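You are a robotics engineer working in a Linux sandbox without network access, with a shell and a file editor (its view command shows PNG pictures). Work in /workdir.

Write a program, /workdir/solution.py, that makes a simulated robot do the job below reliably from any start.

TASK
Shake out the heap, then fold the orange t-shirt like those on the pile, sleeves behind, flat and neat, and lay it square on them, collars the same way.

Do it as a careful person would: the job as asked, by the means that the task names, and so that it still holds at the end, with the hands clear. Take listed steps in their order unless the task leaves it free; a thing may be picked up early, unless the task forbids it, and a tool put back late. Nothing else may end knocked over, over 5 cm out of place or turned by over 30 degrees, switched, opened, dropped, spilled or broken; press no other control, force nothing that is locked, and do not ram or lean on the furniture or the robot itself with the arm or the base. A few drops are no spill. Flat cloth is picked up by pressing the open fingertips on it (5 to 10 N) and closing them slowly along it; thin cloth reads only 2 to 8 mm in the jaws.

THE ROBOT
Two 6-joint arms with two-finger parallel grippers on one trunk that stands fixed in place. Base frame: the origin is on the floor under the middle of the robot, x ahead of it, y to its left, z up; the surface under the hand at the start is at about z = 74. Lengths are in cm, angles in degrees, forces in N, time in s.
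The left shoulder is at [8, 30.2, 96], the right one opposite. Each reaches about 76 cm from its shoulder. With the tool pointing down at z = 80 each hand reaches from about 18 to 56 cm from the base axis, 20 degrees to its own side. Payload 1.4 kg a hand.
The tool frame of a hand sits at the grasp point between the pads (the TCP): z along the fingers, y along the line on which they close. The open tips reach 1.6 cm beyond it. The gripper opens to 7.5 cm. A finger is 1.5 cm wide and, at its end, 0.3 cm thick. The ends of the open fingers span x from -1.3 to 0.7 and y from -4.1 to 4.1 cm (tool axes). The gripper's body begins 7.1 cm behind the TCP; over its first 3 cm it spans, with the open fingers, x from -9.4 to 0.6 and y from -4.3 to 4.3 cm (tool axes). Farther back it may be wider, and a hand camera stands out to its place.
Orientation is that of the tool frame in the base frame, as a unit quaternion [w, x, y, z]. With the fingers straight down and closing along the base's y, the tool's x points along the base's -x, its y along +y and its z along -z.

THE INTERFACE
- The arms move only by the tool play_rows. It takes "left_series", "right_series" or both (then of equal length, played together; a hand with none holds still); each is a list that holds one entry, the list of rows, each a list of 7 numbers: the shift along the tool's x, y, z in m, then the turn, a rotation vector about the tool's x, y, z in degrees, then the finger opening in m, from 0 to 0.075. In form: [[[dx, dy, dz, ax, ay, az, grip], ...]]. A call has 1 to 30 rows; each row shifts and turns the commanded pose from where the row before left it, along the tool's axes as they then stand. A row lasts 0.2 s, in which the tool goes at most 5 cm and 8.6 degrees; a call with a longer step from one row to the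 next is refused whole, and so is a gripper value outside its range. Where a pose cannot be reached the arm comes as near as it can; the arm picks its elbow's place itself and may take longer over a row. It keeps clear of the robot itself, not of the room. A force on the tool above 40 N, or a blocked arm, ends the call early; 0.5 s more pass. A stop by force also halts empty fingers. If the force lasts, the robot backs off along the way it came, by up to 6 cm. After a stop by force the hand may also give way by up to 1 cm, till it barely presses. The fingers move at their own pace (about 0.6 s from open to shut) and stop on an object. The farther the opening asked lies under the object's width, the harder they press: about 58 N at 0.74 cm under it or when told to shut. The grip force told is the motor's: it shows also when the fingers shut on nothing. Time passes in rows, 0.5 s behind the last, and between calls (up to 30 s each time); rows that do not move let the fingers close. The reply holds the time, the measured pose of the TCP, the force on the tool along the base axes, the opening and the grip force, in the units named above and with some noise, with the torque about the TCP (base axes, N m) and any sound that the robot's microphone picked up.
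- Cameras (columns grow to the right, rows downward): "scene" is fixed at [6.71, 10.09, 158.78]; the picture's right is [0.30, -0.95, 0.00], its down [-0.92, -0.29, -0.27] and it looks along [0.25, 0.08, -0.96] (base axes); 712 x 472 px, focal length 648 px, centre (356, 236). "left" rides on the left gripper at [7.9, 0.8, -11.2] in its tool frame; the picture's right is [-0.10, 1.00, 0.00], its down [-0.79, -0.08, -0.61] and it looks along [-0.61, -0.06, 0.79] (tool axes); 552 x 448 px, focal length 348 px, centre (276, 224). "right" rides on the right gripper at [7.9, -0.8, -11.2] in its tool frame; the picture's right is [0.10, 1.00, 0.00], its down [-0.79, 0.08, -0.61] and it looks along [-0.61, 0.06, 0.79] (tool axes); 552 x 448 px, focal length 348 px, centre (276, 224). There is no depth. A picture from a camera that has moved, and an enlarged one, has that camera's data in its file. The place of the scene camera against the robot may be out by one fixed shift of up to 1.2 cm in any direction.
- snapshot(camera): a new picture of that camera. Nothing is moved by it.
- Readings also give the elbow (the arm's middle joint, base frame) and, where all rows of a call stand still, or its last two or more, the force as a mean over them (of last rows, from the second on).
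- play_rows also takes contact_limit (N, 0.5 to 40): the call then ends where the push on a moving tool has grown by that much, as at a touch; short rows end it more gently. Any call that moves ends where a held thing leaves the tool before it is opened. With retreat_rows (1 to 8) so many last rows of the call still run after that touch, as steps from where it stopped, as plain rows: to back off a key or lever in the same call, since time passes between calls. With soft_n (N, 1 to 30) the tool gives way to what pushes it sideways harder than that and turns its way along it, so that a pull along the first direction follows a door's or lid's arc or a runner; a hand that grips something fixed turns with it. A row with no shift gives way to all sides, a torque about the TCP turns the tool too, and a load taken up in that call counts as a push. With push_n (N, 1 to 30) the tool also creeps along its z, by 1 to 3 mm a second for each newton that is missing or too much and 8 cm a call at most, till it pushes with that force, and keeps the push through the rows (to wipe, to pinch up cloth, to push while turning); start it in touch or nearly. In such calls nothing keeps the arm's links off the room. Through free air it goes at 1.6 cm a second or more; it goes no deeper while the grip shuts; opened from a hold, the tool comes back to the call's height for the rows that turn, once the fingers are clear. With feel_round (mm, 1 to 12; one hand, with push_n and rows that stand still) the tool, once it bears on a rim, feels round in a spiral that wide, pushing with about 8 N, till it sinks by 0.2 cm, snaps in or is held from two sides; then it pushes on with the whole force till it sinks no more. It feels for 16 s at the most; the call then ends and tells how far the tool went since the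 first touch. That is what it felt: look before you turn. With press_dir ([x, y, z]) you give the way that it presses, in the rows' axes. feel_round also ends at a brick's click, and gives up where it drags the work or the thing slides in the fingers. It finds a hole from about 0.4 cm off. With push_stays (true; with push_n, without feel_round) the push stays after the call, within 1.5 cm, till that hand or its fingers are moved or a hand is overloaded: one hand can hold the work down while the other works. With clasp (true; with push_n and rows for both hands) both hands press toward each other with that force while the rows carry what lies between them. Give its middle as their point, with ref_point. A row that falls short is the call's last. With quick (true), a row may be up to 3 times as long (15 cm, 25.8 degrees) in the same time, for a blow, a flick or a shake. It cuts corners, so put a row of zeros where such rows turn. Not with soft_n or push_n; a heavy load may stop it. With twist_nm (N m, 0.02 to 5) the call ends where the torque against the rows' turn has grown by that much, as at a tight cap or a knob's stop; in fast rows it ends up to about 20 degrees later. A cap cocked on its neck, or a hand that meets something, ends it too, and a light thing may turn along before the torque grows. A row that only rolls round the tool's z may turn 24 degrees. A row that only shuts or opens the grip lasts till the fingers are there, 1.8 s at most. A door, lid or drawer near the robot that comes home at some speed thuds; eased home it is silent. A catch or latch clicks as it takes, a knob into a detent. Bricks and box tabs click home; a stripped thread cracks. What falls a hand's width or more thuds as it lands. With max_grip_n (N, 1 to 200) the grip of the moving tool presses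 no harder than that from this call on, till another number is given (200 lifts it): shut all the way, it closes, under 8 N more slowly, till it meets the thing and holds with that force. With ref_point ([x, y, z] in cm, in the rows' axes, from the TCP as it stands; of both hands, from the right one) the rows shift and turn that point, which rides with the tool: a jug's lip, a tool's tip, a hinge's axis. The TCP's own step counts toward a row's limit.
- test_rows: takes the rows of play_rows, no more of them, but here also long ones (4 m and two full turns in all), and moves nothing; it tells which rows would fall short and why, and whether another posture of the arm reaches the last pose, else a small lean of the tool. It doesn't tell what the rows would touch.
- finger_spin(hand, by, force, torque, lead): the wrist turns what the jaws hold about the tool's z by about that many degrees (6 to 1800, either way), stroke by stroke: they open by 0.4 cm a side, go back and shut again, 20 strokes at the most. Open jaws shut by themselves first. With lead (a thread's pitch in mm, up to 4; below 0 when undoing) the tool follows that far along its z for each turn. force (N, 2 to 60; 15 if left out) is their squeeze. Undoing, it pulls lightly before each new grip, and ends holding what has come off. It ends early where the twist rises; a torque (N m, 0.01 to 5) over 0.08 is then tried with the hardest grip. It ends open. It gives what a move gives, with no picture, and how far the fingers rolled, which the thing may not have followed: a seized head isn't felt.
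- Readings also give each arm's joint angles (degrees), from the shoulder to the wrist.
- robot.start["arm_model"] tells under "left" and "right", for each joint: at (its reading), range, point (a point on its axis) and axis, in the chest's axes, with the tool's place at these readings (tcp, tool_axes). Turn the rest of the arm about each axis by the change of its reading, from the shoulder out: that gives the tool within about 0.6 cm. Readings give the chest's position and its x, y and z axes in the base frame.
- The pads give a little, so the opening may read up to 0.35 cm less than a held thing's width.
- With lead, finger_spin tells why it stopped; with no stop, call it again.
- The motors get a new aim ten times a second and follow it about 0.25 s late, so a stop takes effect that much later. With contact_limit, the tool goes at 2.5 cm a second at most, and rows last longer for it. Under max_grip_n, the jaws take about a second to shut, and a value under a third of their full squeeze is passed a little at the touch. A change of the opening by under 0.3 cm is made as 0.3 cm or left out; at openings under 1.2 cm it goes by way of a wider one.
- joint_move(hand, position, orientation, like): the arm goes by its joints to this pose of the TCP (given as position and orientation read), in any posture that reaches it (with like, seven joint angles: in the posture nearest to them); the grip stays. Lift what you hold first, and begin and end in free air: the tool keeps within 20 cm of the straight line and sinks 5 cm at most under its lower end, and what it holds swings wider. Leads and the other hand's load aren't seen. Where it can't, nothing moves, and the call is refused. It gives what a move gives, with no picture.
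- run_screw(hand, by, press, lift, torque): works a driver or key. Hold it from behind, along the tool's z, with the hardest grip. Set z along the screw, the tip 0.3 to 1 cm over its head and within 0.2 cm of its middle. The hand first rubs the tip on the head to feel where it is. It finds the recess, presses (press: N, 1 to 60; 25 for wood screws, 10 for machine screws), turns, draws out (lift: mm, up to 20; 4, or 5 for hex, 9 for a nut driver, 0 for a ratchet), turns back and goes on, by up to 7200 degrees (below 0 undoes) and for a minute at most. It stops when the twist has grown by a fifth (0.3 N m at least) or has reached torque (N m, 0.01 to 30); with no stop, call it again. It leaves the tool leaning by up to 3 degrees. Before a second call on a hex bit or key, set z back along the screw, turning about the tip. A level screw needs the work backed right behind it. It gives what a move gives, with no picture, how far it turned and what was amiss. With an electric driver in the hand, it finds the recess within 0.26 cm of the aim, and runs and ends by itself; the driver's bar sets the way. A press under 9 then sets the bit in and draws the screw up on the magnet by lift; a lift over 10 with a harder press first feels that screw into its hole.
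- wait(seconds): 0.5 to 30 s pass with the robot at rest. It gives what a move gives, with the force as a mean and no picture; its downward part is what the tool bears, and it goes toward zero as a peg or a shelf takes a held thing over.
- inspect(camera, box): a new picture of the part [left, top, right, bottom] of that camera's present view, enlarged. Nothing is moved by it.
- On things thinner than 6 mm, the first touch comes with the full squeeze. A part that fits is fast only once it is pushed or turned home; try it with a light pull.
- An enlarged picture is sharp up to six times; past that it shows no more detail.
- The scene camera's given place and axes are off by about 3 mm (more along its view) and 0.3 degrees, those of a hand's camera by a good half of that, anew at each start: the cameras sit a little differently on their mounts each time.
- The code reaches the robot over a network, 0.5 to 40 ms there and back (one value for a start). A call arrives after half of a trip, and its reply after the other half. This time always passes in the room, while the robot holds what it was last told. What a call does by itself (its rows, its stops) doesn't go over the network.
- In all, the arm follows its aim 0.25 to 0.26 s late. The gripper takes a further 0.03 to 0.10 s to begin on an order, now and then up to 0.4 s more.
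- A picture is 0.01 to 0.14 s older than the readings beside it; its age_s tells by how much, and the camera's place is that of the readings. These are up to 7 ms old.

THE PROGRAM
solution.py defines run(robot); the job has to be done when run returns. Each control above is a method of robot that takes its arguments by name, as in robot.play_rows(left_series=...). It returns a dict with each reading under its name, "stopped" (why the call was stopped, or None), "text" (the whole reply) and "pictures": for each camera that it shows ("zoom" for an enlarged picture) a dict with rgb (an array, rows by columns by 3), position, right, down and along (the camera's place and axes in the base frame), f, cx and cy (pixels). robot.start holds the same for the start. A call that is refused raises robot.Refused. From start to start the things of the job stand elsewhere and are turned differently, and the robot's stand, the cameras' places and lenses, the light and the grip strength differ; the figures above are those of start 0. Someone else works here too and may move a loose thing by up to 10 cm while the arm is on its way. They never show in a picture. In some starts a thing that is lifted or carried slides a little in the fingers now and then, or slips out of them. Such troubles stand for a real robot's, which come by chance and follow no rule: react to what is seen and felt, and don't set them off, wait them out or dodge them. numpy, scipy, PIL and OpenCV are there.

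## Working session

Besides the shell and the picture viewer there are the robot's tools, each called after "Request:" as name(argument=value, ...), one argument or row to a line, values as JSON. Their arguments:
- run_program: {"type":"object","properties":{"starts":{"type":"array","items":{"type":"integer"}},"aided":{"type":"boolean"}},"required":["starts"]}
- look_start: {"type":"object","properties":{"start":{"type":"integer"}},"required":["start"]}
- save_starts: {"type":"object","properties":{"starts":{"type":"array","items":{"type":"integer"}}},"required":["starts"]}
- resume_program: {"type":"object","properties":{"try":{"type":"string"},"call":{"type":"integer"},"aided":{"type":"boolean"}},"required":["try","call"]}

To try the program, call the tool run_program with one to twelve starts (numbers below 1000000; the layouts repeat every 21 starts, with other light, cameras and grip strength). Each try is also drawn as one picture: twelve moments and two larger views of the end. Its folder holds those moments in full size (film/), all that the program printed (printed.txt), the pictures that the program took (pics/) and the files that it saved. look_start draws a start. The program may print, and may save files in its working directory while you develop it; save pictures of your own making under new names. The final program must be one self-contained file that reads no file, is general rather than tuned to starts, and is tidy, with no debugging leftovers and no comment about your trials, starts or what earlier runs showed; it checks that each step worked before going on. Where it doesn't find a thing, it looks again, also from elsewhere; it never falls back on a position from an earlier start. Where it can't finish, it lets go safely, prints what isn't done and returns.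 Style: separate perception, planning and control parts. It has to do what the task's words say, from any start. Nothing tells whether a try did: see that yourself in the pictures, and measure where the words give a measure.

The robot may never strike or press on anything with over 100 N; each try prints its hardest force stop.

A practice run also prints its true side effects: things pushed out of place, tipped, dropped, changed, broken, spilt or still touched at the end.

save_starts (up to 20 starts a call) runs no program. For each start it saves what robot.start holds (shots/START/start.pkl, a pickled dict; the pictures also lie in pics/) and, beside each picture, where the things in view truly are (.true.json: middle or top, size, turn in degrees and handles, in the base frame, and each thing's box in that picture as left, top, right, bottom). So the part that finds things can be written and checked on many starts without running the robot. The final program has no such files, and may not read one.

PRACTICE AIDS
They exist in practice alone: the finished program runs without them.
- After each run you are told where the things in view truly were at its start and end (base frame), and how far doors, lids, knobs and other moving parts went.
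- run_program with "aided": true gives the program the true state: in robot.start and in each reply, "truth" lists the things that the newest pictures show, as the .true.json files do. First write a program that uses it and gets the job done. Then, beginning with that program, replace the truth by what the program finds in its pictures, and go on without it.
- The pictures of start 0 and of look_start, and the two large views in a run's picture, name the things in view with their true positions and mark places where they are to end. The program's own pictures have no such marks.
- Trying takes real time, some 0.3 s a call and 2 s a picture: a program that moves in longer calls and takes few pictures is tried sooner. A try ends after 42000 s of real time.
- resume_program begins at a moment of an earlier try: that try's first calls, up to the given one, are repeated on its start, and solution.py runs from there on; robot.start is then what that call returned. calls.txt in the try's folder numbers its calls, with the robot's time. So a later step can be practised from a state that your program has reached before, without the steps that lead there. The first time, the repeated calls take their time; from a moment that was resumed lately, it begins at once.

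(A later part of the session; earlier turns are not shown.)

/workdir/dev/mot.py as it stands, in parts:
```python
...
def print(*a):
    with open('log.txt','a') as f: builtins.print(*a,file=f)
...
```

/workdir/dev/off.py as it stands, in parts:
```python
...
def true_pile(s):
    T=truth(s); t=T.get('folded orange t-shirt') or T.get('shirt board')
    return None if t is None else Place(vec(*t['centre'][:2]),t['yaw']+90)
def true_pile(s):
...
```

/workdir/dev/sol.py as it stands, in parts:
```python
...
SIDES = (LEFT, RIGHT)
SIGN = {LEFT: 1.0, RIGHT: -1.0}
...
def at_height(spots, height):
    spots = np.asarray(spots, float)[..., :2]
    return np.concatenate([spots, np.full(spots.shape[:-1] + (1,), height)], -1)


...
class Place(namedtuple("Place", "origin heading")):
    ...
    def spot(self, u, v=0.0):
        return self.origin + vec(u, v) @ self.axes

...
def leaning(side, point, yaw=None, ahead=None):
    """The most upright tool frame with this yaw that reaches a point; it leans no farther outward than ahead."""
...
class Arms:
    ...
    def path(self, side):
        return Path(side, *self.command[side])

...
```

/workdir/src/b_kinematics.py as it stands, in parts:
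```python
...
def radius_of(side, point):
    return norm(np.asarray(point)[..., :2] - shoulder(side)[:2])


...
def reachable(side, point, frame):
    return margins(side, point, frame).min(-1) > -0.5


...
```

```bash
cd /workdir && for s in 0 1 3 9 18 19; do echo "== $s"; grep -v "see\|look_at\|travel<locate\|lettering\|stops so far" runs/033_start$s/log.txt | cut -c1-250 | sed 's/<_meet_board<shift_pile//; s/<shift_pile//'; done | head -90
```

```text
== 0
   pile (46.8,-38.8,-21.8) 0.56
#6 [travel] 7s t=8.6 | l [ 42.7 -16.8  77.5] e[-0.6  0.3  0.3] 2d F[0 0 1] g0.0 | r [ 28.2 -51.5  77.8] e[-0.5  0.2  0.6] 1d F[1 1 2] g0.0
#7 [_meet_board] 3s t=11.2 | l [ 39.4 -20.4  76.7] e[4.3 0.1 3.9] 7d F[2 5 8] g0.0 | r [ 28.4 -51.8  76. ] e[ 0.3 -0.5  1.5] 1d F[-1  0  6] g0.0
   clasp {'left': array([-1.1, -2. ]), 'right': array([-0.3, -2.2])}
#8 [shift_pile] 8s t=16.1 | l [ 50.4 -16.8  76.4] e[3.4 0.3 4.3] 6d F[-1  8 10] g0.0 | r [ 28.6 -33.   78.2] e[-0.8 -0.3  1.2] 2d F[-6 -7 18] g0.0
#9 [shift_pile] 4s t=18.0 | l [ 56.3 -13.7  86.8] e[ 0.3 -0.2 -0.5] 1d F[0 0 0] g0.0 | r [ 23.7 -33.9  87.2] e[ 0.5 -0.2 -0.6] 2d F[ 0  1 -1] g0.0
   pile (48.4,-34.4,-43.2) 0.55
#14 [travel] 4s t=26.8 | l [ 50.9 -11.4  77.5] e[-1.   0.7  0.3] 2d F[0 0 0] g0.0 | r [ 26.8 -39.1  77.6] e[-0.4  0.5  0.3] 3d F[1 1 1] g0.0
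#15 [_meet_board] 4s t=29.6 | l [ 49.4 -14.5  76.7] e[4.7 1.7 4.1] 7d F[-1  1  0] g0.0 | r [ 27.4 -39.6  76.7] e[ 1.  -0.4  1.7] 3d F[-1 -2  3] g0.0
    ! stopped in row 10 (left hand): the force on the tool passed its limit at 40 N (the readings are from after the stop); the commanded pose is now the measured one
TROUBLE a move ended early: stopped in row 10 (left hand): the force on the tool passed its limit at 40 N (the readings are from after the stop); the commanded pose is now the measured one
== 1
   pile (46.0,-32.9,9.2) 0.65
#7 [travel] 7s t=9.1 | l [ 30.3 -16.1  77.3] e[-0.8  0.5  0. ] 2d F[0 0 0] g0.0 | r [ 36.4 -53.4  77.8] e[-0.6  0.3  0.5] 2d F[0 0 1] g0.0
#8 [_meet_board] 3s t=11.6 | l [ 30.6 -16.3  76.3] e[ 0.4 -1.6  3.2] 4d F[-2  3 10] g0.0 | r [ 36.5 -51.6  75.9] e[ 1.8 -5.4  1.2] 12d F[  0 -11   8] g0.0
   clasp {'left': array([-0.5,  2.2]), 'right': array([-0.1, -0.3])}
#9 [shift_pile] 8s t=16.5 | l [ 50.8 -19.3  79.8] e[ 2.6 -2.2  7.8] 11d F[-7  7 10] g0.0 | r [ 28.  -33.4  78.3] e[-0.4  0.   1.4] 2d F[-5 -6 15] g0.0
#10 [shift_pile] 3s t=18.4 | l [ 57.3 -13.6  85.4] e[-0.  -0.2 -1.9] 1d F[ 1  0 -2] g0.0 | r [ 22.9 -34.8  87.2] e[ 0.7 -0.3 -0.5] 2d F[ 0  2 -1] g0.0
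   pile (47.5,-23.3,-20.4) 0.78
#17 [travel] 6s t=28.3 | l [43.2 -1.4 77.5] e[-0.8  0.2  0.3] 2d F[0 0 1] g0.0 | r [ 28.9 -35.8  78.4] e[-1.1  0.5  1.1] 3d F[-1  0  7] g0.0
#18 [_meet_board] 5s t=30.8 | l [40.2 -4.9 76. ] e[3.8 0.5 2.1] 7d F[ 5  8 15] g0.0 | r [ 29.2 -35.5  77.4] e[0.  0.6 2.5] 4d F[-2 -4 17] g0.0
   clasp {'left': array([-1.1, -1.9]), 'right': array([-1. , -1.5])}
#19 [shift_pile] 7s t=35.4 | l [ 31.3 -22.6  80.8] e[ 0.  -0.1  1.2] 1d F[-2  4  2] g0.0 | r [ 34.  -46.3  76. ] e[0.3 0.1 0.9] 1d F[-1  2  4] g0.0
#20 [shift_pile] 3s t=37.3 | l [ 30.4 -16.4  87.2] e[ 0.2 -0.5 -0.5] 1d F[0 0 0] g0.0 | r [ 36.9 -54.   87.2] e[ 0.7 -0.3 -0.6] 1d F[ 1  0 -2] g0.0
   pile (47.1,-25.9,-18.5) 0.79
== 3
   pile (49.6,-29.3,15.2) 0.71
#6 [travel] 7s t=8.9 | l [ 32.5 -13.7  77.1] e[-0.7  0.8 -0.2] 3d F[-1  0  0] g0.0 | r [ 42.1 -50.6  77.9] e[-0.6  0.2  0.7] 1d F[0 1 0] g0.0
#7 [_meet_board] 3s t=11.4 | l [ 32.8 -14.2  76.8] e[ 0.7 -1.5  3.6] 4d F[-2  4 11] g0.0 | r [ 42.5 -49.1  76. ] e[ 2.9 -5.5  1.6] 13d F[  2 -10   9] g0.0
   clasp {'left': array([-0.3,  2.3]), 'right': array([ 0.3, -0.7])}
#8 [shift_pile] 7s t=16.4 | l [ 50.4 -20.1  80.6] e[ 1.9 -2.8  8.6] 12d F[-6  6 12] g0.0 | r [ 28.4 -34.2  77.2] e[ 0.1 -0.3  0.3] 1d F[ 0 -1  2] g0.0
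#9 [shift_pile] 4s t=18.4 | l [ 57.3 -13.6  85.4] e[-0.3 -0.1 -2. ] 1d F[ 0  0 -2] g0.0 | r [ 22.5 -35.   87.4] e[ 0.3 -0.  -0.3] 1d F[ 2  1 -1] g0.0
   pile (52.1,-28.4,-87.1) 0.5
TROUBLE the pile is out of reach
== 9
   pile (49.6,-34.4,-20.7) 0.62
#7 [travel] 7s t=8.8 | l [ 44.8 -12.6  77.5] e[-1.2  0.2  0.2] 2d F[0 0 0] g0.0 | r [ 31.3 -47.2  77.9] e[-0.5  0.3  0.6] 2d F[1 0 0] g0.0
#8 [_meet_board] 3s t=11.3 | l [ 41.8 -16.   76.1] e[3.9 0.4 3.1] 6d F[6 2 7] g0.0 | r [ 31.5 -47.6  75.7] e[ 0.4 -0.3  1.2] 1d F[ 1 -1  4] g0.0
   clasp {'left': array([-1.4, -2.1]), 'right': array([-0.3, -2. ])}
#9 [shift_pile] 8s t=15.8 | l [ 50.7 -15.8  75.8] e[3.9 1.  3.7] 7d F[-3 11  9] g0.0 | r [ 28.5 -32.9  78.1] e[-1.  -0.3  1.1] 2d F[-6 -7 17] g0.0
#10 [shift_pile] 4s t=17.7 | l [ 56.  -13.6  86.2] e[ 0.2 -0.3 -1.1] 1d F[ 0  0 -1] g0.0 | r [ 23.9 -33.8  87.2] e[ 0.6 -0.1 -0.5] 2d F[-1  1 -2] g0.0
   pile (48.6,-34.3,-43.6) 0.64
#16 [travel] 5s t=27.7 | l [ 51.3 -11.7  77.3] e[-0.9  0.3  0.1] 2d F[1 0 0] g0.0 | r [ 26.6 -38.9  77.5] e[-0.7  0.5  0.2] 2d F[-1 -1  1] g0.0
#17 [_meet_board] 4s t=30.2 | l [ 49.1 -15.1  76.1] e[4.1 1.  3.5] 6d F[6 2 8] g0.0 | r [ 27.3 -39.5  76.6] e[ 0.8 -0.5  1.6] 2d F[-3 -3 15] g0.0
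   clasp {'left': array([-0.1, -1.9]), 'right': array([ 0., -2.])}
#18 [shift_pile] 9s t=35.1 | l [ 41.7 -18.3  79.4] e[ 0.5 -0.1  1.7] 1d F[1 0 2] g0.0 | r [ 32.  -41.3  77.4] e[0.3 0.2 1.8] 3d F[-4 -2 13] g0.0
#19 [shift_pile] 3s t=37.0 | l [ 45.1 -12.2  87. ] e[ 0.4 -0.5 -0.8] 1d F[ 0  0 -1] g0.0 | r [ 32.  -48.3  87.4] e[ 0.6 -0.1 -0.5] 1d F[ 0  1 -2] g0.0
   pile (49.3,-33.1,-47.6) 0.74
== 18
   pile (39.2,-37.3,12.8) 0.54
#7 [travel] 7s t=9.6 | l [ 22.8 -21.3  77.3] e[-0.7  0.6  0. ] 2d F[ 0 -2  0] g0.0 | r [ 31.2 -58.   77.8] e[-0.4  0.3  0.5] 2d F[1 0 1] g0.0
WARN reach _meet_board left [ 22.9 -19.9  73. ] 7 -5.1
#8 [_meet_board] 1s t=10.7 | l [ 23.  -21.5  76.4] e[ 0.1 -1.5  3.4] 3d F[1 1 2] g0.0 | r [ 31.4 -58.3  76. ] e[ 2.3 -7.6  1.1] 6d F[0 1 2] g0.0
    ! left hand out of reach, approached as far as the arm can: row 3 (row 3: the arm would meet the robot's body; short by 1.0 cm and 1.0 degrees)
TROUBLE a move ended early: out of reach
== 19
   pile (46.3,-32.1,23.1) 0.57
#6 [travel] 7s t=9.3 | l [ 27.4 -19.3  77.8] e[-0.6  0.4  0.5] 2d F[ 0 -1  0] g0.0 | r [ 41.6 -53.6  78.1] e[-0.7  0.5  0.8] 1d F[0 0 0] g0.0
#7 [_meet_board] 3s t=11.9 | l [ 27.5 -19.1  76.2] e[ 0.3 -1.4  3.2] 4d F[-1  2  9] g0.0 | r [ 40.5 -51.2  75.6] e[ 2.2 -4.2  1.2] 10d F[  3 -11   7] g0.0
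   clasp {'left': array([-0.3,  2.6]), 'right': array([-0.4,  1. ])}
#8 [shift_pile] 9s t=16.8 | l [ 49.8 -19.7  79.5] e[ 1.9 -2.2  7.5] 10d F[-7  8 12] g0.0 | r [ 28.1 -33.2  77.9] e[-0.5 -0.3  1. ] 1d F[-6 -4 15] g0.0
#9 [shift_pile] 4s t=18.7 | l [ 56.9 -14.2  85.5] e[-0.2 -0.4 -1.8] 1d F[ 0  0 -1] g0.0 | r [ 23.3 -34.6  87.5] e[ 0.8 -0.6 -0.3] 2d F[ 0  1 -1] g0.0
   pile (49.5,-21.3,-68.9) 0.47
   pile (48.3,-21.2,-11.5) 0.51
#18 [travel] 8s t=32.1 | l [39.2 -0.1 77.2] e[-0.7  0.5 -0. ] 2d F[1 0 1] g0.0 | r [ 33.6 -37.5  77.7] e[-0.6  0.1  0.4] 2d F[1 0 2] g0.0
#19 [_meet_board] 4s t=34.6 | l [39.1  0.  75.7] e[ 0.5 -0.6  2. ] 2d F[-2  3  8] g0.0 | r [ 32.7 -31.3  76.5] e[ 2.6 -1.1  1.3] 6d F[ 2 -7 10] g0.0
   clasp {'left': array([-0.9,  2.3]), 'right': array([-1.4,  3.4])}
#20 [shift_pile] 8s t=39.1 | l [ 29.3 -24.   79.4] e[-1.   1.6 -0.7] 4d F[-4  8  1] g0.0 | r [ 39.6 -49.8  75.7] e[ 1.9 -1.8  0.9] 7d F[-1 -1  2] g0.0
#21 [shift_pile] 3s t=41.0 | l [ 27.2 -20.   86.9] e[ 0.3 -0.5 -0.8] 1d F[ 0  0 -1] g0.0 | r [ 41.6 -54.6  86.6] e[ 0.4  0.1 -1.3] 0d F[ 0 -1  0] g0.0
   pile (47.6,-31.0,21.8) 0.37
   pile (47.6,-30.6,19.5) 0.44
   pile (45.6,-31.3,20.1) 0.54
```

View /workdir/runs/033_start3/film.png

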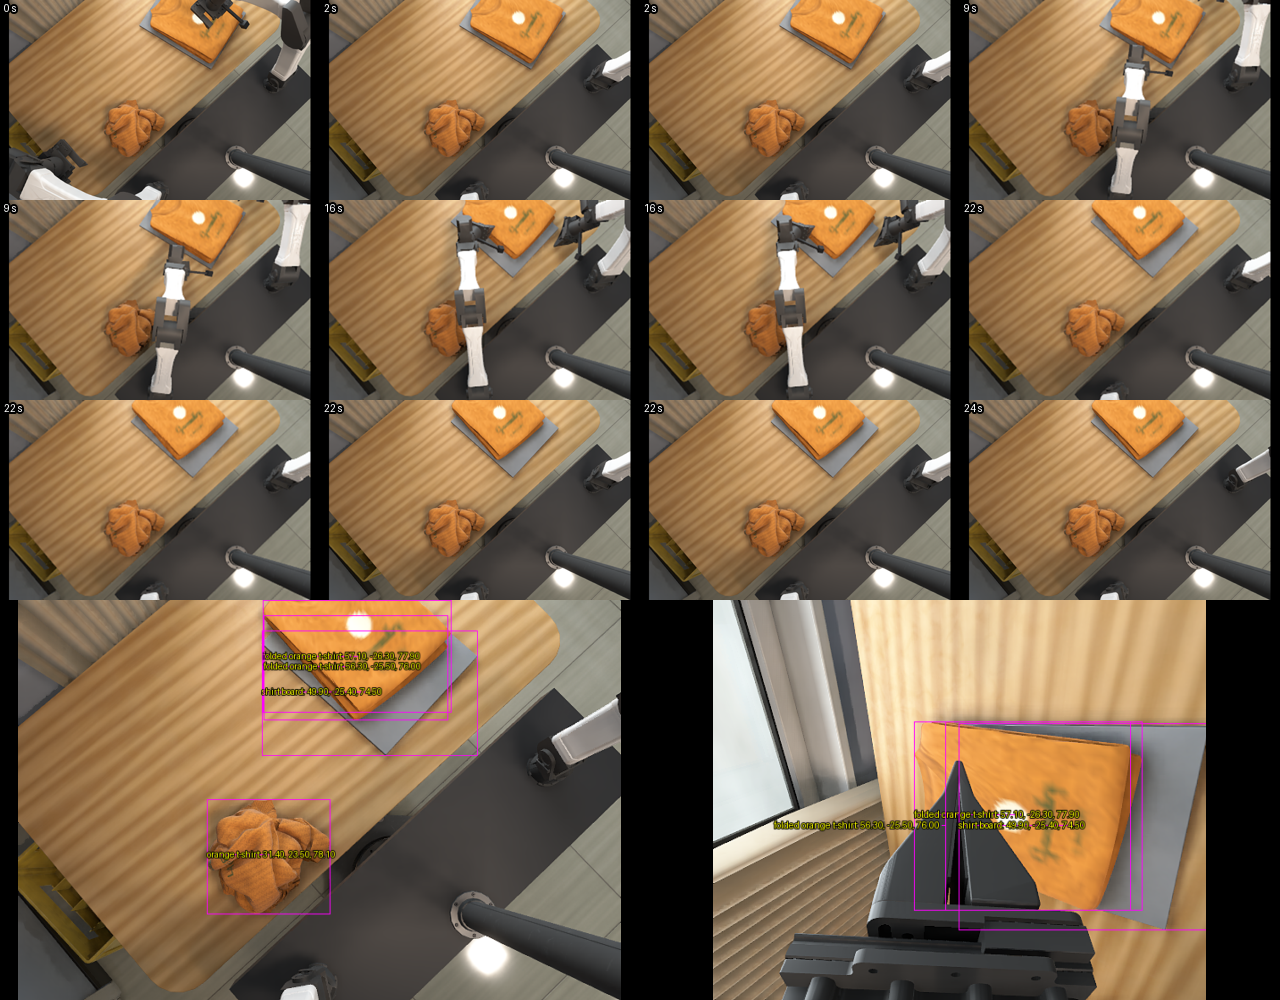

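```bash
cd /workdir; cat > tmp/t12.py <<'E'
import sys; sys.path.insert(0,'/workdir/dev')
from off import *
for s in range(21):
    P=true_pile(s)
    if P is None: print(s,None); continue
    o=f'{s} {P.origin} {P.heading:.0f}'
    for u in (14,-17):
      for side in SIDES:
        p=at_height(P.spot(u,SIGN[side]*13),81.5); F=leaning(side,p); 
        o+=f' | {side[0]} {p[:2]} r {radius_of(side,p):.0f} lean {np.degrees(np.arccos(-F[2,2])):.0f} {"ok" if reachable(side,p,F) else "NO"}'
    print(o)
E
python3 tmp/t12.py; ls runs | grep -E "^0(23|29|17|04|05)"; cat runs/029_start13/calls.txt | tail -22 | cut -c1-100
```

```text
0 [ 47.3 -39.5] -17 | l [ 64.5 -31.2] r 85 lean 90 NO | r [ 56.9 -56. ] r 57 lean 25 ok | l [ 34.8 -22.1] r 60 lean 30 ok | r [ 27.2 -47. ] r 27 lean 0 ok
1 [ 45.9 -33.7] 11 | l [ 57.2 -18.3] r 70 lean 60 ok | r [ 62.1 -43.8] r 58 lean 28 ok | l [ 26.7 -24.2] r 58 lean 28 ok | r [ 31.7 -49.7] r 32 lean 0 ok
2 [ 50.  -36.1] -5 | l [ 65.1 -24.4] r 80 lean 90 NO | r [ 62.8 -50.3] r 60 lean 32 ok | l [ 34.2 -21.7] r 59 lean 30 ok | r [ 31.9 -47.6] r 31 lean 0 ok
3 [ 49.6 -30.2] 17 | l [ 59.2 -13.7] r 69 lean 55 ok | r [ 66.8 -38.5] r 61 lean 35 ok | l [ 29.5 -22.7] r 58 lean 28 ok | r [ 37.1 -47.6] r 36 lean 0 ok
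4 [ 47.5 -36.3] -14 | l [ 64.2 -27.1] r 82 lean 90 NO | r [ 57.9 -52.3] r 57 lean 23 ok | l [ 34.1 -19.6] r 57 lean 25 ok | r [ 27.9 -44.8] r 26 lean 0 ok
5 [ 46.4 -31.7] 13 | l [ 57.1 -15.9] r 69 lean 55 ok | r [ 63.  -41.2] r 58 lean 28 ok | l [ 26.9 -22.9] r 57 lean 25 ok | r [ 32.8 -48.2] r 32 lean 0 ok
6 None
7 [ 40.9 -32.3] 2 | l [ 54.4 -18.8] r 69 lean 55 ok | r [ 55.3 -44.8] r 52 lean 13 ok | l [ 23.5 -19.9] r 53 lean 15 ok | r [ 24.4 -45.9] r 24 lean 0 ok
8 [ 42.7 -32.8] 5 | l [ 55.5 -18.6] r 69 lean 58 ok | r [ 57.8 -44.5] r 54 lean 18 ok | l [ 24.6 -21.3] r 55 lean 20 ok | r [ 26.9 -47.2] r 27 lean 0 ok
9 [ 49.4 -35.4] -19 | l [ 66.9 -27.7] r 84 lean 90 NO | r [ 58.4 -52.2] r 57 lean 25 ok | l [ 37.6 -17.6] r 57 lean 25 ok | r [ 29.1 -42.2] r 26 lean 0 ok
10 [ 58.8 -26.4] 20 | l [67.5 -9.4] r 73 lean 70 ok | r [ 76.4 -33.8] r 71 lean 60 ok | l [ 38.4 -20. ] r 60 lean 30 ok | r [ 47.3 -44.4] r 44 lean 0 ok
11 [ 43.7 -33.5] -8 | l [ 59.4 -22.6] r 75 lean 75 ok | r [ 55.8 -48.3] r 53 lean 15 ok | l [ 28.7 -18.3] r 53 lean 18 ok | r [ 25.1 -44. ] r 24 lean 0 ok
12 [ 20.4 -62.9] -62 | l [ 38.5 -69.2] r 104 lean 90 NO | r [ 15.5 -81.4] r 52 lean 15 ok | l [ 23.9 -41.8] r 74 lean 72 ok | r [  0.9 -54. ] r 25 lean 0 ok
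13 [ 43.3 -32. ] 11 | l [ 54.6 -16.6] r 67 lean 50 ok | r [ 59.5 -42.1] r 55 lean 20 ok | l [ 24.1 -22.5] r 56 lean 23 ok | r [ 29.1 -48. ] r 29 lean 0 ok
14 [ 42.6 -34. ] 9 | l [ 54.4 -19. ] r 69 lean 55 ok | r [ 58.5 -44.6] r 54 lean 20 ok | l [ 23.8 -23.8] r 57 lean 25 ok | r [ 27.8 -49.5] r 29 lean 0 ok
15 [ 49.1 -33.3] -9 | l [ 65.  -22.7] r 79 lean 88 NO | r [ 60.9 -48.3] r 58 lean 28 ok | l [ 34.3 -17.8] r 56 lean 23 ok | r [ 30.3 -43.5] r 28 lean 0 ok
16 [ 50.  -31.1] 20 | l [ 58.7 -14.1] r 69 lean 55 ok | r [ 67.6 -38.5] r 62 lean 38 ok | l [ 29.6 -24.7] r 60 lean 30 ok | r [ 38.5 -49.1] r 38 lean 0 ok
17 None
18 [ 39.6 -36.6] 13 | l [ 50.3 -20.8] r 67 lean 50 ok | r [ 56.2 -46.1] r 53 lean 15 ok | l [ 20.1 -27.8] r 59 lean 25 NO | r [ 26.  -53.1] r 31 lean 0 ok
19 [ 46.1 -31.6] 24 | l [ 53.6 -14. ] r 65 lean 43 ok | r [ 64.2 -37.8] r 59 lean 30 ok | l [ 25.3 -26.6] r 60 lean 32 ok | r [ 35.9 -50.4] r 36 lean 0 ok
20 None
004_start0
005_start0
017_start13
023_start13
029_start13
32 53.7 s play_rows
33 56.3 s play_rows
34 59.5 s play_rows
35 59.5 s snapshot
36 59.5 s snapshot
37 59.5 s snapshot
38 59.5 s snapshot
39 64.7 s play_rows
40 67.0 s play_rows
41 67.0 s snapshot
42 67.0 s snapshot
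43 73.4 s play_rows
44 73.4 s snapshot
45 73.4 s snapshot
46 73.4 s snapshot
47 76.5 s play_rows
48 76.5 s snapshot
49 80.4 s play_rows
50 85.2 s play_rows
51 85.2 s snapshot
52 85.2 s snapshot
53 85.2 s snapshot
```

View /workdir/runs/029_start13/film.png

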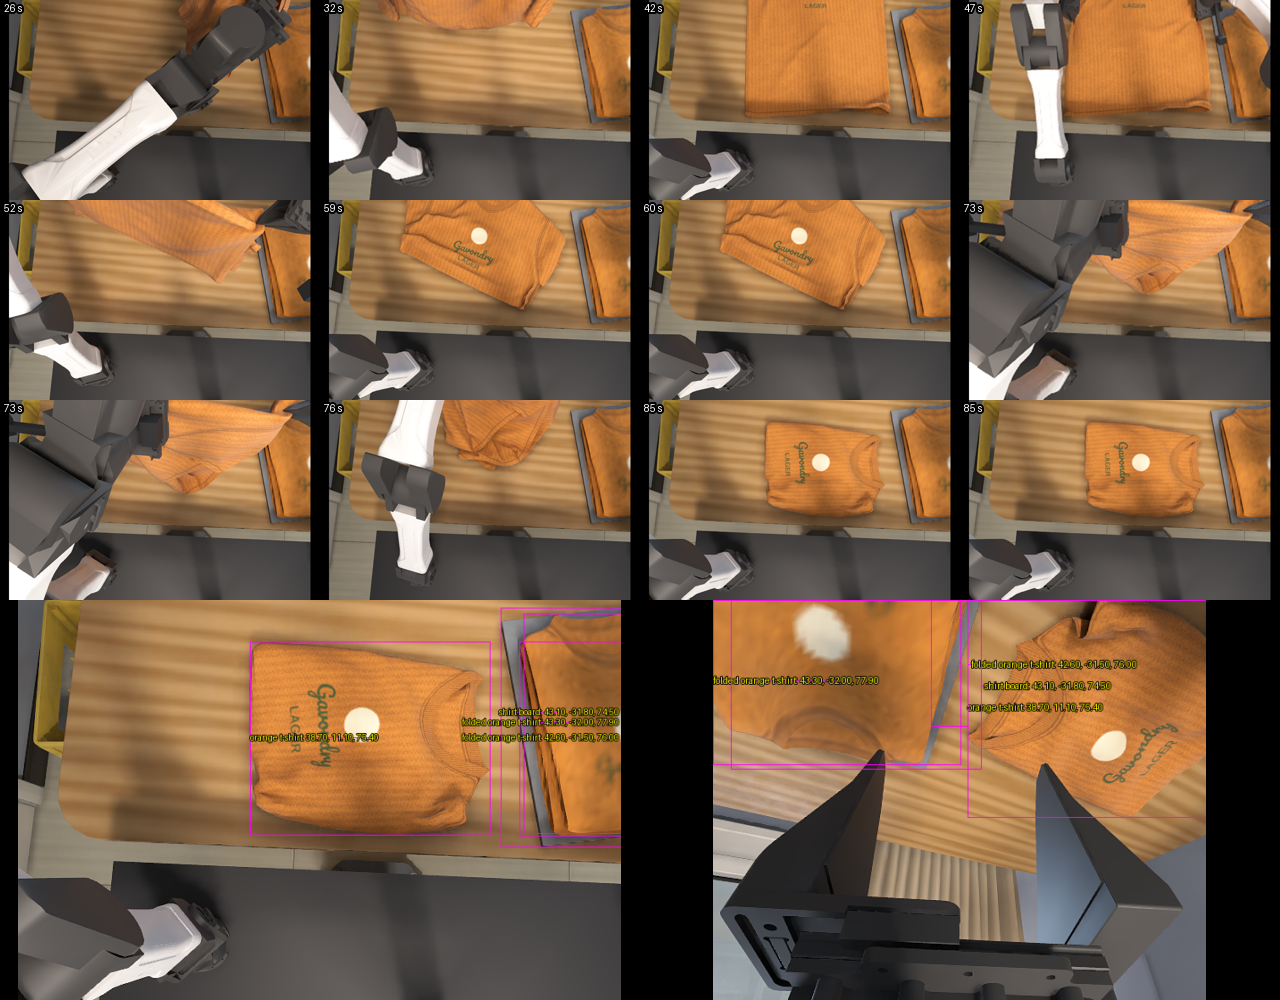

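View /workdir/runs/023_start13/film.png

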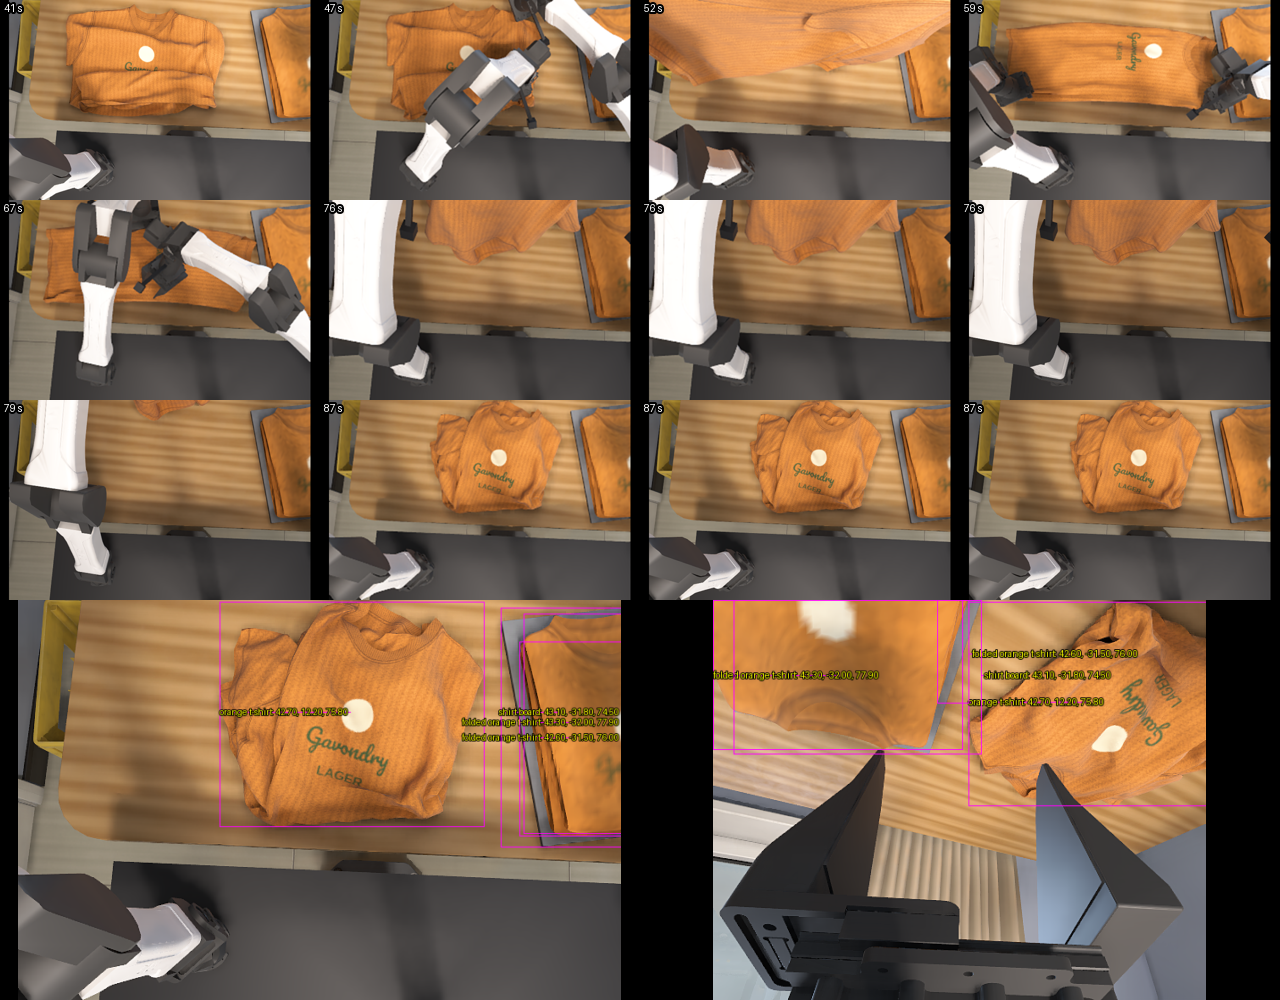

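```bash
cd /workdir && cut -c1-260 runs/023_start13/log.txt | head -30; cat runs/023_start13/calls.txt | tail -22 | tr '\n' ';'; ls runs/023_start13 runs/023_start13/pics runs/029_start13; cat dev/arm.py | sed -n '/^class Arms/,$p' | head -150
```

```text
restore 63.0 63.0
pair 4.6 63.0 [(np.float64(-80.0), np.float64(0.0)), (np.float64(-49.0), np.float64(23.0))]
[hover] real 3 clock 67.0 | l [51.4 26.5 79. ] e[-0.4  0.3  0.9] 3d F[-0.5, -0.2, 0.8] gap 5.0 | r [29.3 20.5 80. ] e[0.5 0.2 2. ] 1d F[1.1, -0.3, 1.2] gap 5.0
    T [[39.4, 48.5, 74.2], [31.2, 52.3, 74.2], [41.6, -1.0, 76.5], [40.3, 4.9, 74.1]] neck [43.1, -13.6, 74.2] open 0.5
[pinch] real 39 clock 69.9 | l [52.6 26.5 75.6] e[0.6 0.5 3. ] 2d F[-7.4, 0.0, 8.9] gap 0.32 | r [29.6 22.9 76.5] e[1.1 2.8 5.6] 7d F[-3.6, -7.1, 8.2] gap 0.36
    T [[39.4, 48.5, 74.1], [32.0, 51.8, 74.2], [40.7, 0.5, 76.4], [40.2, 5.5, 74.1]] neck [41.0, -12.2, 74.2] open 0.48
yaws {'left': np.float64(-79.74293486852936), 'right': np.float64(-48.83654131993016)}
[liftK] real 88 clock 76.0 | l [ 45.1  24.3 115.3] e[ 0.1 -0.4 -0.7] 3d F[6.3, -2.9, 4.4] gap 0.3 | r [ 43.9  -0.1 116.8] e[-1.1  0.6  0.8] 2d F[0.9, 2.0, 0.6] gap 0.3
    T [[44.9, 25.5, 84.5], [45.0, 0.3, 81.4], [47.9, 4.4, 94.8], [52.3, 24.6, 84.9]] neck [52.8, 2.0, 82.0] open 0.14
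span 24.485728496411948
    TT {'own_corners': [[44.9, 25.5, 84.5], [45.0, 0.3, 81.4], [47.9, 4.4, 94.8], [52.2, 24.6, 84.9]], 'neck': [52.8, 2.0, 82.0], 'corners': [[44.6, -9.8, 92.9], [53.8, -4.1, 86.6], [54.3, 26.9, 89.5], [41.1, 29.9, 89.6]], 'top_z': 117.4, 'lies_open': 0.14}
[outK] real 41 clock 78.8 | l [ 59.1  24.  115.6] e[-0.9 -0.7 -0.5] 3d F[-4.4, -0.7, -4.6] gap 0.3 | r [ 58.6  -0.3 116.6] e[-1.4  0.4  0.6] 3d F[-3.2, -0.4, -1.4] gap 0.3
    T [[59.1, 25.7, 85.3], [60.2, 0.2, 81.6], [62.4, 4.4, 95.2], [66.5, 24.9, 86.3]] neck [67.3, 2.9, 82.1] open 0.13
    TT {'own_corners': [[59.1, 25.7, 85.3], [60.2, 0.2, 81.6], [62.4, 4.4, 95.2], [66.5, 24.9, 86.3]], 'neck': [67.3, 2.9, 82.1], 'corners': [[60.0, -9.3, 92.9], [68.8, -3.0, 86.7], [67.0, 28.1, 87.6], [57.4, 29.5, 90.0]], 'top_z': 118.0, 'lies_open': 0.13}
[layK] real 78 clock 83.8 | l [25.3 24.1 78.3] e[ 0.3 -0.6  0.8] 2d F[0.0, 0.1, 1.8] gap 0.3 | r [25.7  1.1 79.2] e[0.7 1.8 1.8] 4d F[0.3, 1.7, 1.6] gap 0.3
    T [[49.4, 25.9, 74.3], [52.9, 1.0, 74.2], [47.5, 4.4, 76.2], [56.1, 27.4, 74.1]] neck [59.8, 3.2, 74.3] open 0.36
[retreat] real 23 clock 86.7 | l [ 30.2  52.1 105.5] e[0.2 0.1 0.5] 3d F[-3.4, -2.9, -3.0] gap 7.49 | r [ 30.1 -21.5 105.7] e[0.1 0.5 0.7] 3d F[2.8, 1.3, 2.7] gap 7.5
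    T [[49.5, 25.9, 74.4], [52.9, 0.9, 74.2], [47.6, 4.4, 76.2], [56.1, 27.4, 74.1]] neck [59.8, 3.1, 74.3] open 0.37
    TT {'own_corners': [[49.5, 25.9, 74.4], [52.9, 0.9, 74.2], [47.6, 4.4, 76.2], [56.1, 27.4, 74.1]], 'neck': [59.8, 3.1, 74.3], 'corners': [[26.8, -3.9, 74.9], [59.1, -2.2, 75.7], [56.4, 29.9, 74.3], [24.9, 26.1, 74.6]], 'top_z': 80.0, 'lies_open': 0.37}
33 52.2 s snapshot;34 58.8 s play_rows;35 58.8 s snapshot;36 63.0 s play_rows;37 63.0 s snapshot;38 63.0 s snapshot;39 63.0 s snapshot;40 67.0 s play_rows;41 69.9 s play_rows;42 69.9 s snapshot;43 69.9 s snapshot;44 76.0 s play_rows;45 76.1 s snapshot;46 76.1 s snapshot;47 76.1 s snapshot;48 78.8 s play_rows;49 78.8 s snapshot;50 83.8 s play_rows;51 86.7 s play_rows;52 86.7 s snapshot;53 86.7 s snapshot;54 86.7 s snapshot;runs/023_start13:
calls.txt
cmd.pkl
film
film.png
log.txt
pics
printed.txt
solution.py

runs/023_start13/pics:
053_right.json
053_right.png
057_left.json
057_left.png
058_right.json
058_right.png
061_scene.json
061_scene.png
062_left.json
062_left.png
063_right.json
063_right.png
065_scene.json
065_scene.png
069_scene.json
069_scene.png
070_left.json
070_left.png
071_right.json
071_right.png

runs/029_start13:
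calls.txt
cmd.pkl
film
film.png
log.txt
pics
printed.txt
solution.py
class Arms:
    def __init__(self, robot):
        self.robot, self.state = robot, robot.start
        self.command = {side: (*self.pose(side), OPEN) for side in SIDES}
        self.t=time.time(); self.hist={}
    def pose(self, side):
        w, x, y, z = self.state[side + "_orientation"]
        return np.array(self.state[side + "_position"]), Rotation.from_quat([x, y, z, w]).as_matrix()
    def gap(self, side):
        return self.state[side + "_finger_gap"]
    def path(self, side):
        return Path(side, *self.command[side])
    def follow(self, *paths, speed=4.6, tag='', **options):
        count = max(len(p.points) for p in paths)
        effort = np.zeros(count)
        for p in paths:
            steps = np.maximum(np.linalg.norm(np.diff(p.points, axis=0), axis=1) / speed,
                               angle_between(p.frames[1:], p.frames[:-1]) / (23 if options.get('quick') else 8))
            effort[1:len(p.points)] = np.maximum(effort[1:len(p.points)], np.maximum(steps, p.dwell[1:]))
        clock = np.cumsum(effort + 1e-6)
        rows = max(1, int(np.ceil(clock[-1] - 0.02)))
        at = np.interp(np.linspace(clock[0], clock[-1], rows + 1)[1:], clock, np.arange(count))
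        poses = {}
        for p in paths:
            index = np.minimum(at, len(p.points) - 1)
            low = np.minimum(index.astype(int), len(p.points) - 2)
            part = (index - low)[:, None]
            spin = Rotation.from_matrix(np.swapaxes(p.frames[low], 1, 2) @ p.frames[low + 1]).as_rotvec()
            poses[p.side] = list(zip(p.points[low] + part * (p.points[low + 1] - p.points[low]),
                                     p.frames[low] @ Rotation.from_rotvec(part * spin).as_matrix(),
                                     p.grips[np.round(index).astype(int)]))
        return self.play(poses, tag, **options)
    def play(self, poses, tag='', **options):
        for first in range(0, len(next(iter(poses.values()))), 30):
            series = {}
            for side, steps in poses.items():
                rows = []
                for point, frame, grip in steps[first:first + 30]:
                    before, axes, _ = self.command[side]
                    m=margins(side,point,frame)
                    if m.min()<-3.5 and point[2]>76: log('WARN reach',tag,side,np.round(point,1),m.argmin(),round(m.min(),1))
                    rows.append([*map(float, axes.T @ (point - before) / 100),
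                                 *map(float, Rotation.from_matrix(axes.T @ frame).as_rotvec(degrees=True)), round(float(grip), 4)])
                    self.command[side] = (point, frame, grip)
                series[side + "_series"] = [rows]
            cl=min(clearance(*[(poses[a][k] if a in poses else self.command[a])[:2] for a in SIDES]) for k in range(first,first+len(rows)))
            if cl<2: log('WARN clearance',tag,round(cl,1))
            self.state = self.robot.play_rows(**series, **options); self.note(tag,poses)
            short = self.state["stopped"] or "out of reach" in self.state["text"]
            if short:
                for side in poses:
                    self.command[side] = (*self.pose(side), self.command[side][2])
            self.save()
            if short: return False
        return True
    # dev
    def note(s,tag,sides=SIDES):
        r=s.state; out=f"[{tag}] real {time.time()-s.t:.0f} clock {r['clock']}"
        for a in sides:
            p,R=s.pose(a); out+=f" | {a[0]} {np.round(p,1)} e{np.round(p-s.command[a][0],1)} {angle_between(R,s.command[a][1]):.0f}d F{r[a+'_wrist_force']} gap {s.gap(a)}"
        for l in r['text'].split('\n'):
            if l and not (l.startswith(('left_','right_','chest','clock')) or 'joints allow' in l): out+='\n    ! '+l
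        for t in r.get('truth') or []:
            if t['name']=='orange t-shirt': out+=f"\n    T {t['own_corners']} neck {t['neck']} open {t['lies_open']}"
        log(out); s.t=time.time()
    def save(s): s.hist[s.state['clock']]=dict(s.command); pickle.dump(s.hist,open('cmd.pkl','wb'))
    def restore(s,run):
        h=pickle.load(open(f'/workdir/runs/{run}/cmd.pkl','rb')); k=min(h,key=lambda c:abs(c-s.state['clock'])); log('restore',k,s.state['clock']); s.command=dict(h[k]); s.hist={c:v for c,v in h.items() if c<=k}
    def snap(s,cam): return s.robot.snapshot(camera=cam)['pictures'][cam]

def ticket(n):
    for k in range(n):
        try: os.close(os.open(f'/workdir/tmp/tk/{k}',os.O_CREAT|os.O_EXCL)); return k
        except FileExistsError: pass
    return 0
def shirt(b):
    for cam in ('scene','left','right'):
        for t in b.robot.snapshot(camera=cam).get('truth') or []:
            if t['name']=='orange t-shirt': log('    TT',{k:t[k] for k in ('own_corners','neck','corners','top_z','lies_open')}); return t
VIEW={LEFT:(vec(30,42,110),70),RIGHT:(vec(33,-16,110),68)}
def retreat(b,sides=SIDES,g=0.03,up=8):
    ps=[]
    for a in sides:
        p,pt=VIEW[a]; P=b.path(a).stay(2,g); P.line(P.end+up*UP); ps.append(P.swing(p,radial_frame(a,p,pt),OPEN))
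    b.follow(*ps,tag='retreat') or must(b.follow(*[b.path(a).swing(VIEW[a][0],radial_frame(a,*VIEW[a]),OPEN) for a in sides],tag='retreat2'))
def look(b):
    t=shirt(b); b.snap(LEFT); b.snap(RIGHT); return t
def resync(b,sides=SIDES):
    for a in sides: b.command[a]=(*b.pose(a),b.command[a][2])
def must(ok):
    if not ok: raise SystemExit('move cut short')
def pinch(b,targets,opening=0.04,depth=2.4,height=TABLE):
    tip={a:vec(xy[0],xy[1],height)-R[:,2]*TIP for a,(xy,R) in targets.items()}
    best=None
    for late in ((None,LEFT,RIGHT) if len(targets)>1 else (None,)):
        ps={}
        for a in targets:
            P=b.path(a)
            if late==a: P.stay(0)
            P.swing(tip[a]+9*UP,targets[a][1],opening)
            if late not in (None,a): P.stay(0)
            ps[a]=P.line(tip[a]+2.5*UP,targets[a][1])
        gap=clearance(*[(ps[a].points,ps[a].frames) for a in SIDES]).min() if len(ps)>1 else 9
        if best is None or gap>best[0]: best=(gap,ps)
        if gap>2.5: break
    must(b.follow(*best[1].values(),tag='hover'))
    fix={a:(tip[a]-b.pose(a)[0])*[.7,.7,0] for a in targets}
    deep={a:np.interp(np.linalg.norm((tip[a]-shoulder(a))[:2]),[25,45,55,63],[2,2.7,3.6,5])+.7*max(0,b.pose(a)[0][2]-b.command[a][0][2]) for a in targets}
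    if not b.follow(*[b.path(a).shift(fix[a]-1.2*UP,1).shift(-(deep[a]+1.3)*UP,4).stay(1).stay(3,0) for a in targets],tag='pinch'):
        must(b.follow(*[b.path(a).shift(-depth*UP,2,opening).stay(2,0) for a in targets],tag='pinch2'))
def grab(b,pts,slack=90,**kw):
    tg={a:(p[:2],pinch_frame(a,p[:2],p[2],slack)) for a,p in pts.items()}
    for a,v in tg.items():
        if v[1] is None: log('NO FRAME',a,v[0])
    tg={a:v for a,v in tg.items() if v[1] is not None}
    if tg: pinch(b,tg,**kw)
    return tg
def hang_pitch(z): return np.interp(z,[90,105,120,135,150],[90,70,45,10,-20])
def carry(b,ways,tag,keep=False,stay=0,**kw):
    "ways: side -> list of points; keep: keep the orientation, else turn with the arm"
    ps=[]
    for a,pts in ways.items():
        P=b.path(a); p0,R0,_=b.command[a]
        P.shift(max(0,77-p0[2])*UP); roll=solve_arm(a,p0,R0)[0][5]*-SIGN[a]
        for p in pts:
            p=np.array(p,float); P.line(p,R0 if keep else radial_frame(a,p,hang_pitch(p[2]),roll))
        ps.append(P.stay(stay) if stay else P)
    must(b.follow(*ps,tag=tag,**kw))
def moves(b,ways,frames,tag,stay=0,**kw):
    ps=[]
    for a,pts in ways.items():
        P=b.path(a); P.shift(max(0,77-P.end[2])*UP)
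        for p in pts: P.line(p[:3],turn(2,p[3] if len(p)>3 else 0)@frames[a])
        ps.append(P.stay(stay) if stay else P)
    must(b.follow(*ps,tag=tag,**kw))
def span(b): return np.linalg.norm(b.pose(LEFT)[0]-b.pose(RIGHT)[0])
HAND_BALLS=np.array([[9,0,-12.5,1],[0,5,-.8,1],[0,-5,-.8,1],[-.5,5,-7.6,1],[-.5,-5,-7.6,1],[-9.7,3.9,-6.1,1.1],[-9.7,-3.9,-6.1,1.1],[-4.4,0,-11,2],[-4.4,0,-16,3.4],[3,0,-11,.5]])
def arm_balls(side,point,frame):
    q,_=solve_arm(side,point,frame); ch,_=arm_chain(side,q)
    link=turn(2,-SIGN[side]*q[...,0])@turn(1,q[...,1]+q[...,2]+q[...,3]-90)
    t=np.linspace(0,1,5)[:,None]
    C=[point[...,None,:]+HAND_BALLS[:,:3]@np.swapaxes(frame,-1,-2),(ch[...,2,:]+link@vec(7.9,0,6.7))[...,None,:],
       ch[...,1:2,:]+t*(ch[...,2:3,:]-ch[...,1:2,:]),ch[...,0:1,:]+t[:4]*(ch[...,1:2,:]-ch[...,0:1,:])]
    return np.concatenate(C,-2),np.concatenate([HAND_BALLS[:,3],[3.5,6.2,5,4,3.5,5.1,5,5,5,5]])
def clearance(left,right):
    A,r=arm_balls(LEFT,*left); B,_=arm_balls(RIGHT,*right)
    return (np.linalg.norm(A[...,:,None,:]-B[...,None,:,:],axis=-1)-r[:,None]-r).min((-1,-2))
def leaning(side,point,yaw,ahead=None):
    point=np.asarray(point,float); heading=bearing(point[:2]-shoulder(side)[:2])
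    yaw=heading+np.clip(wrap(yaw-heading),-100,100)
```

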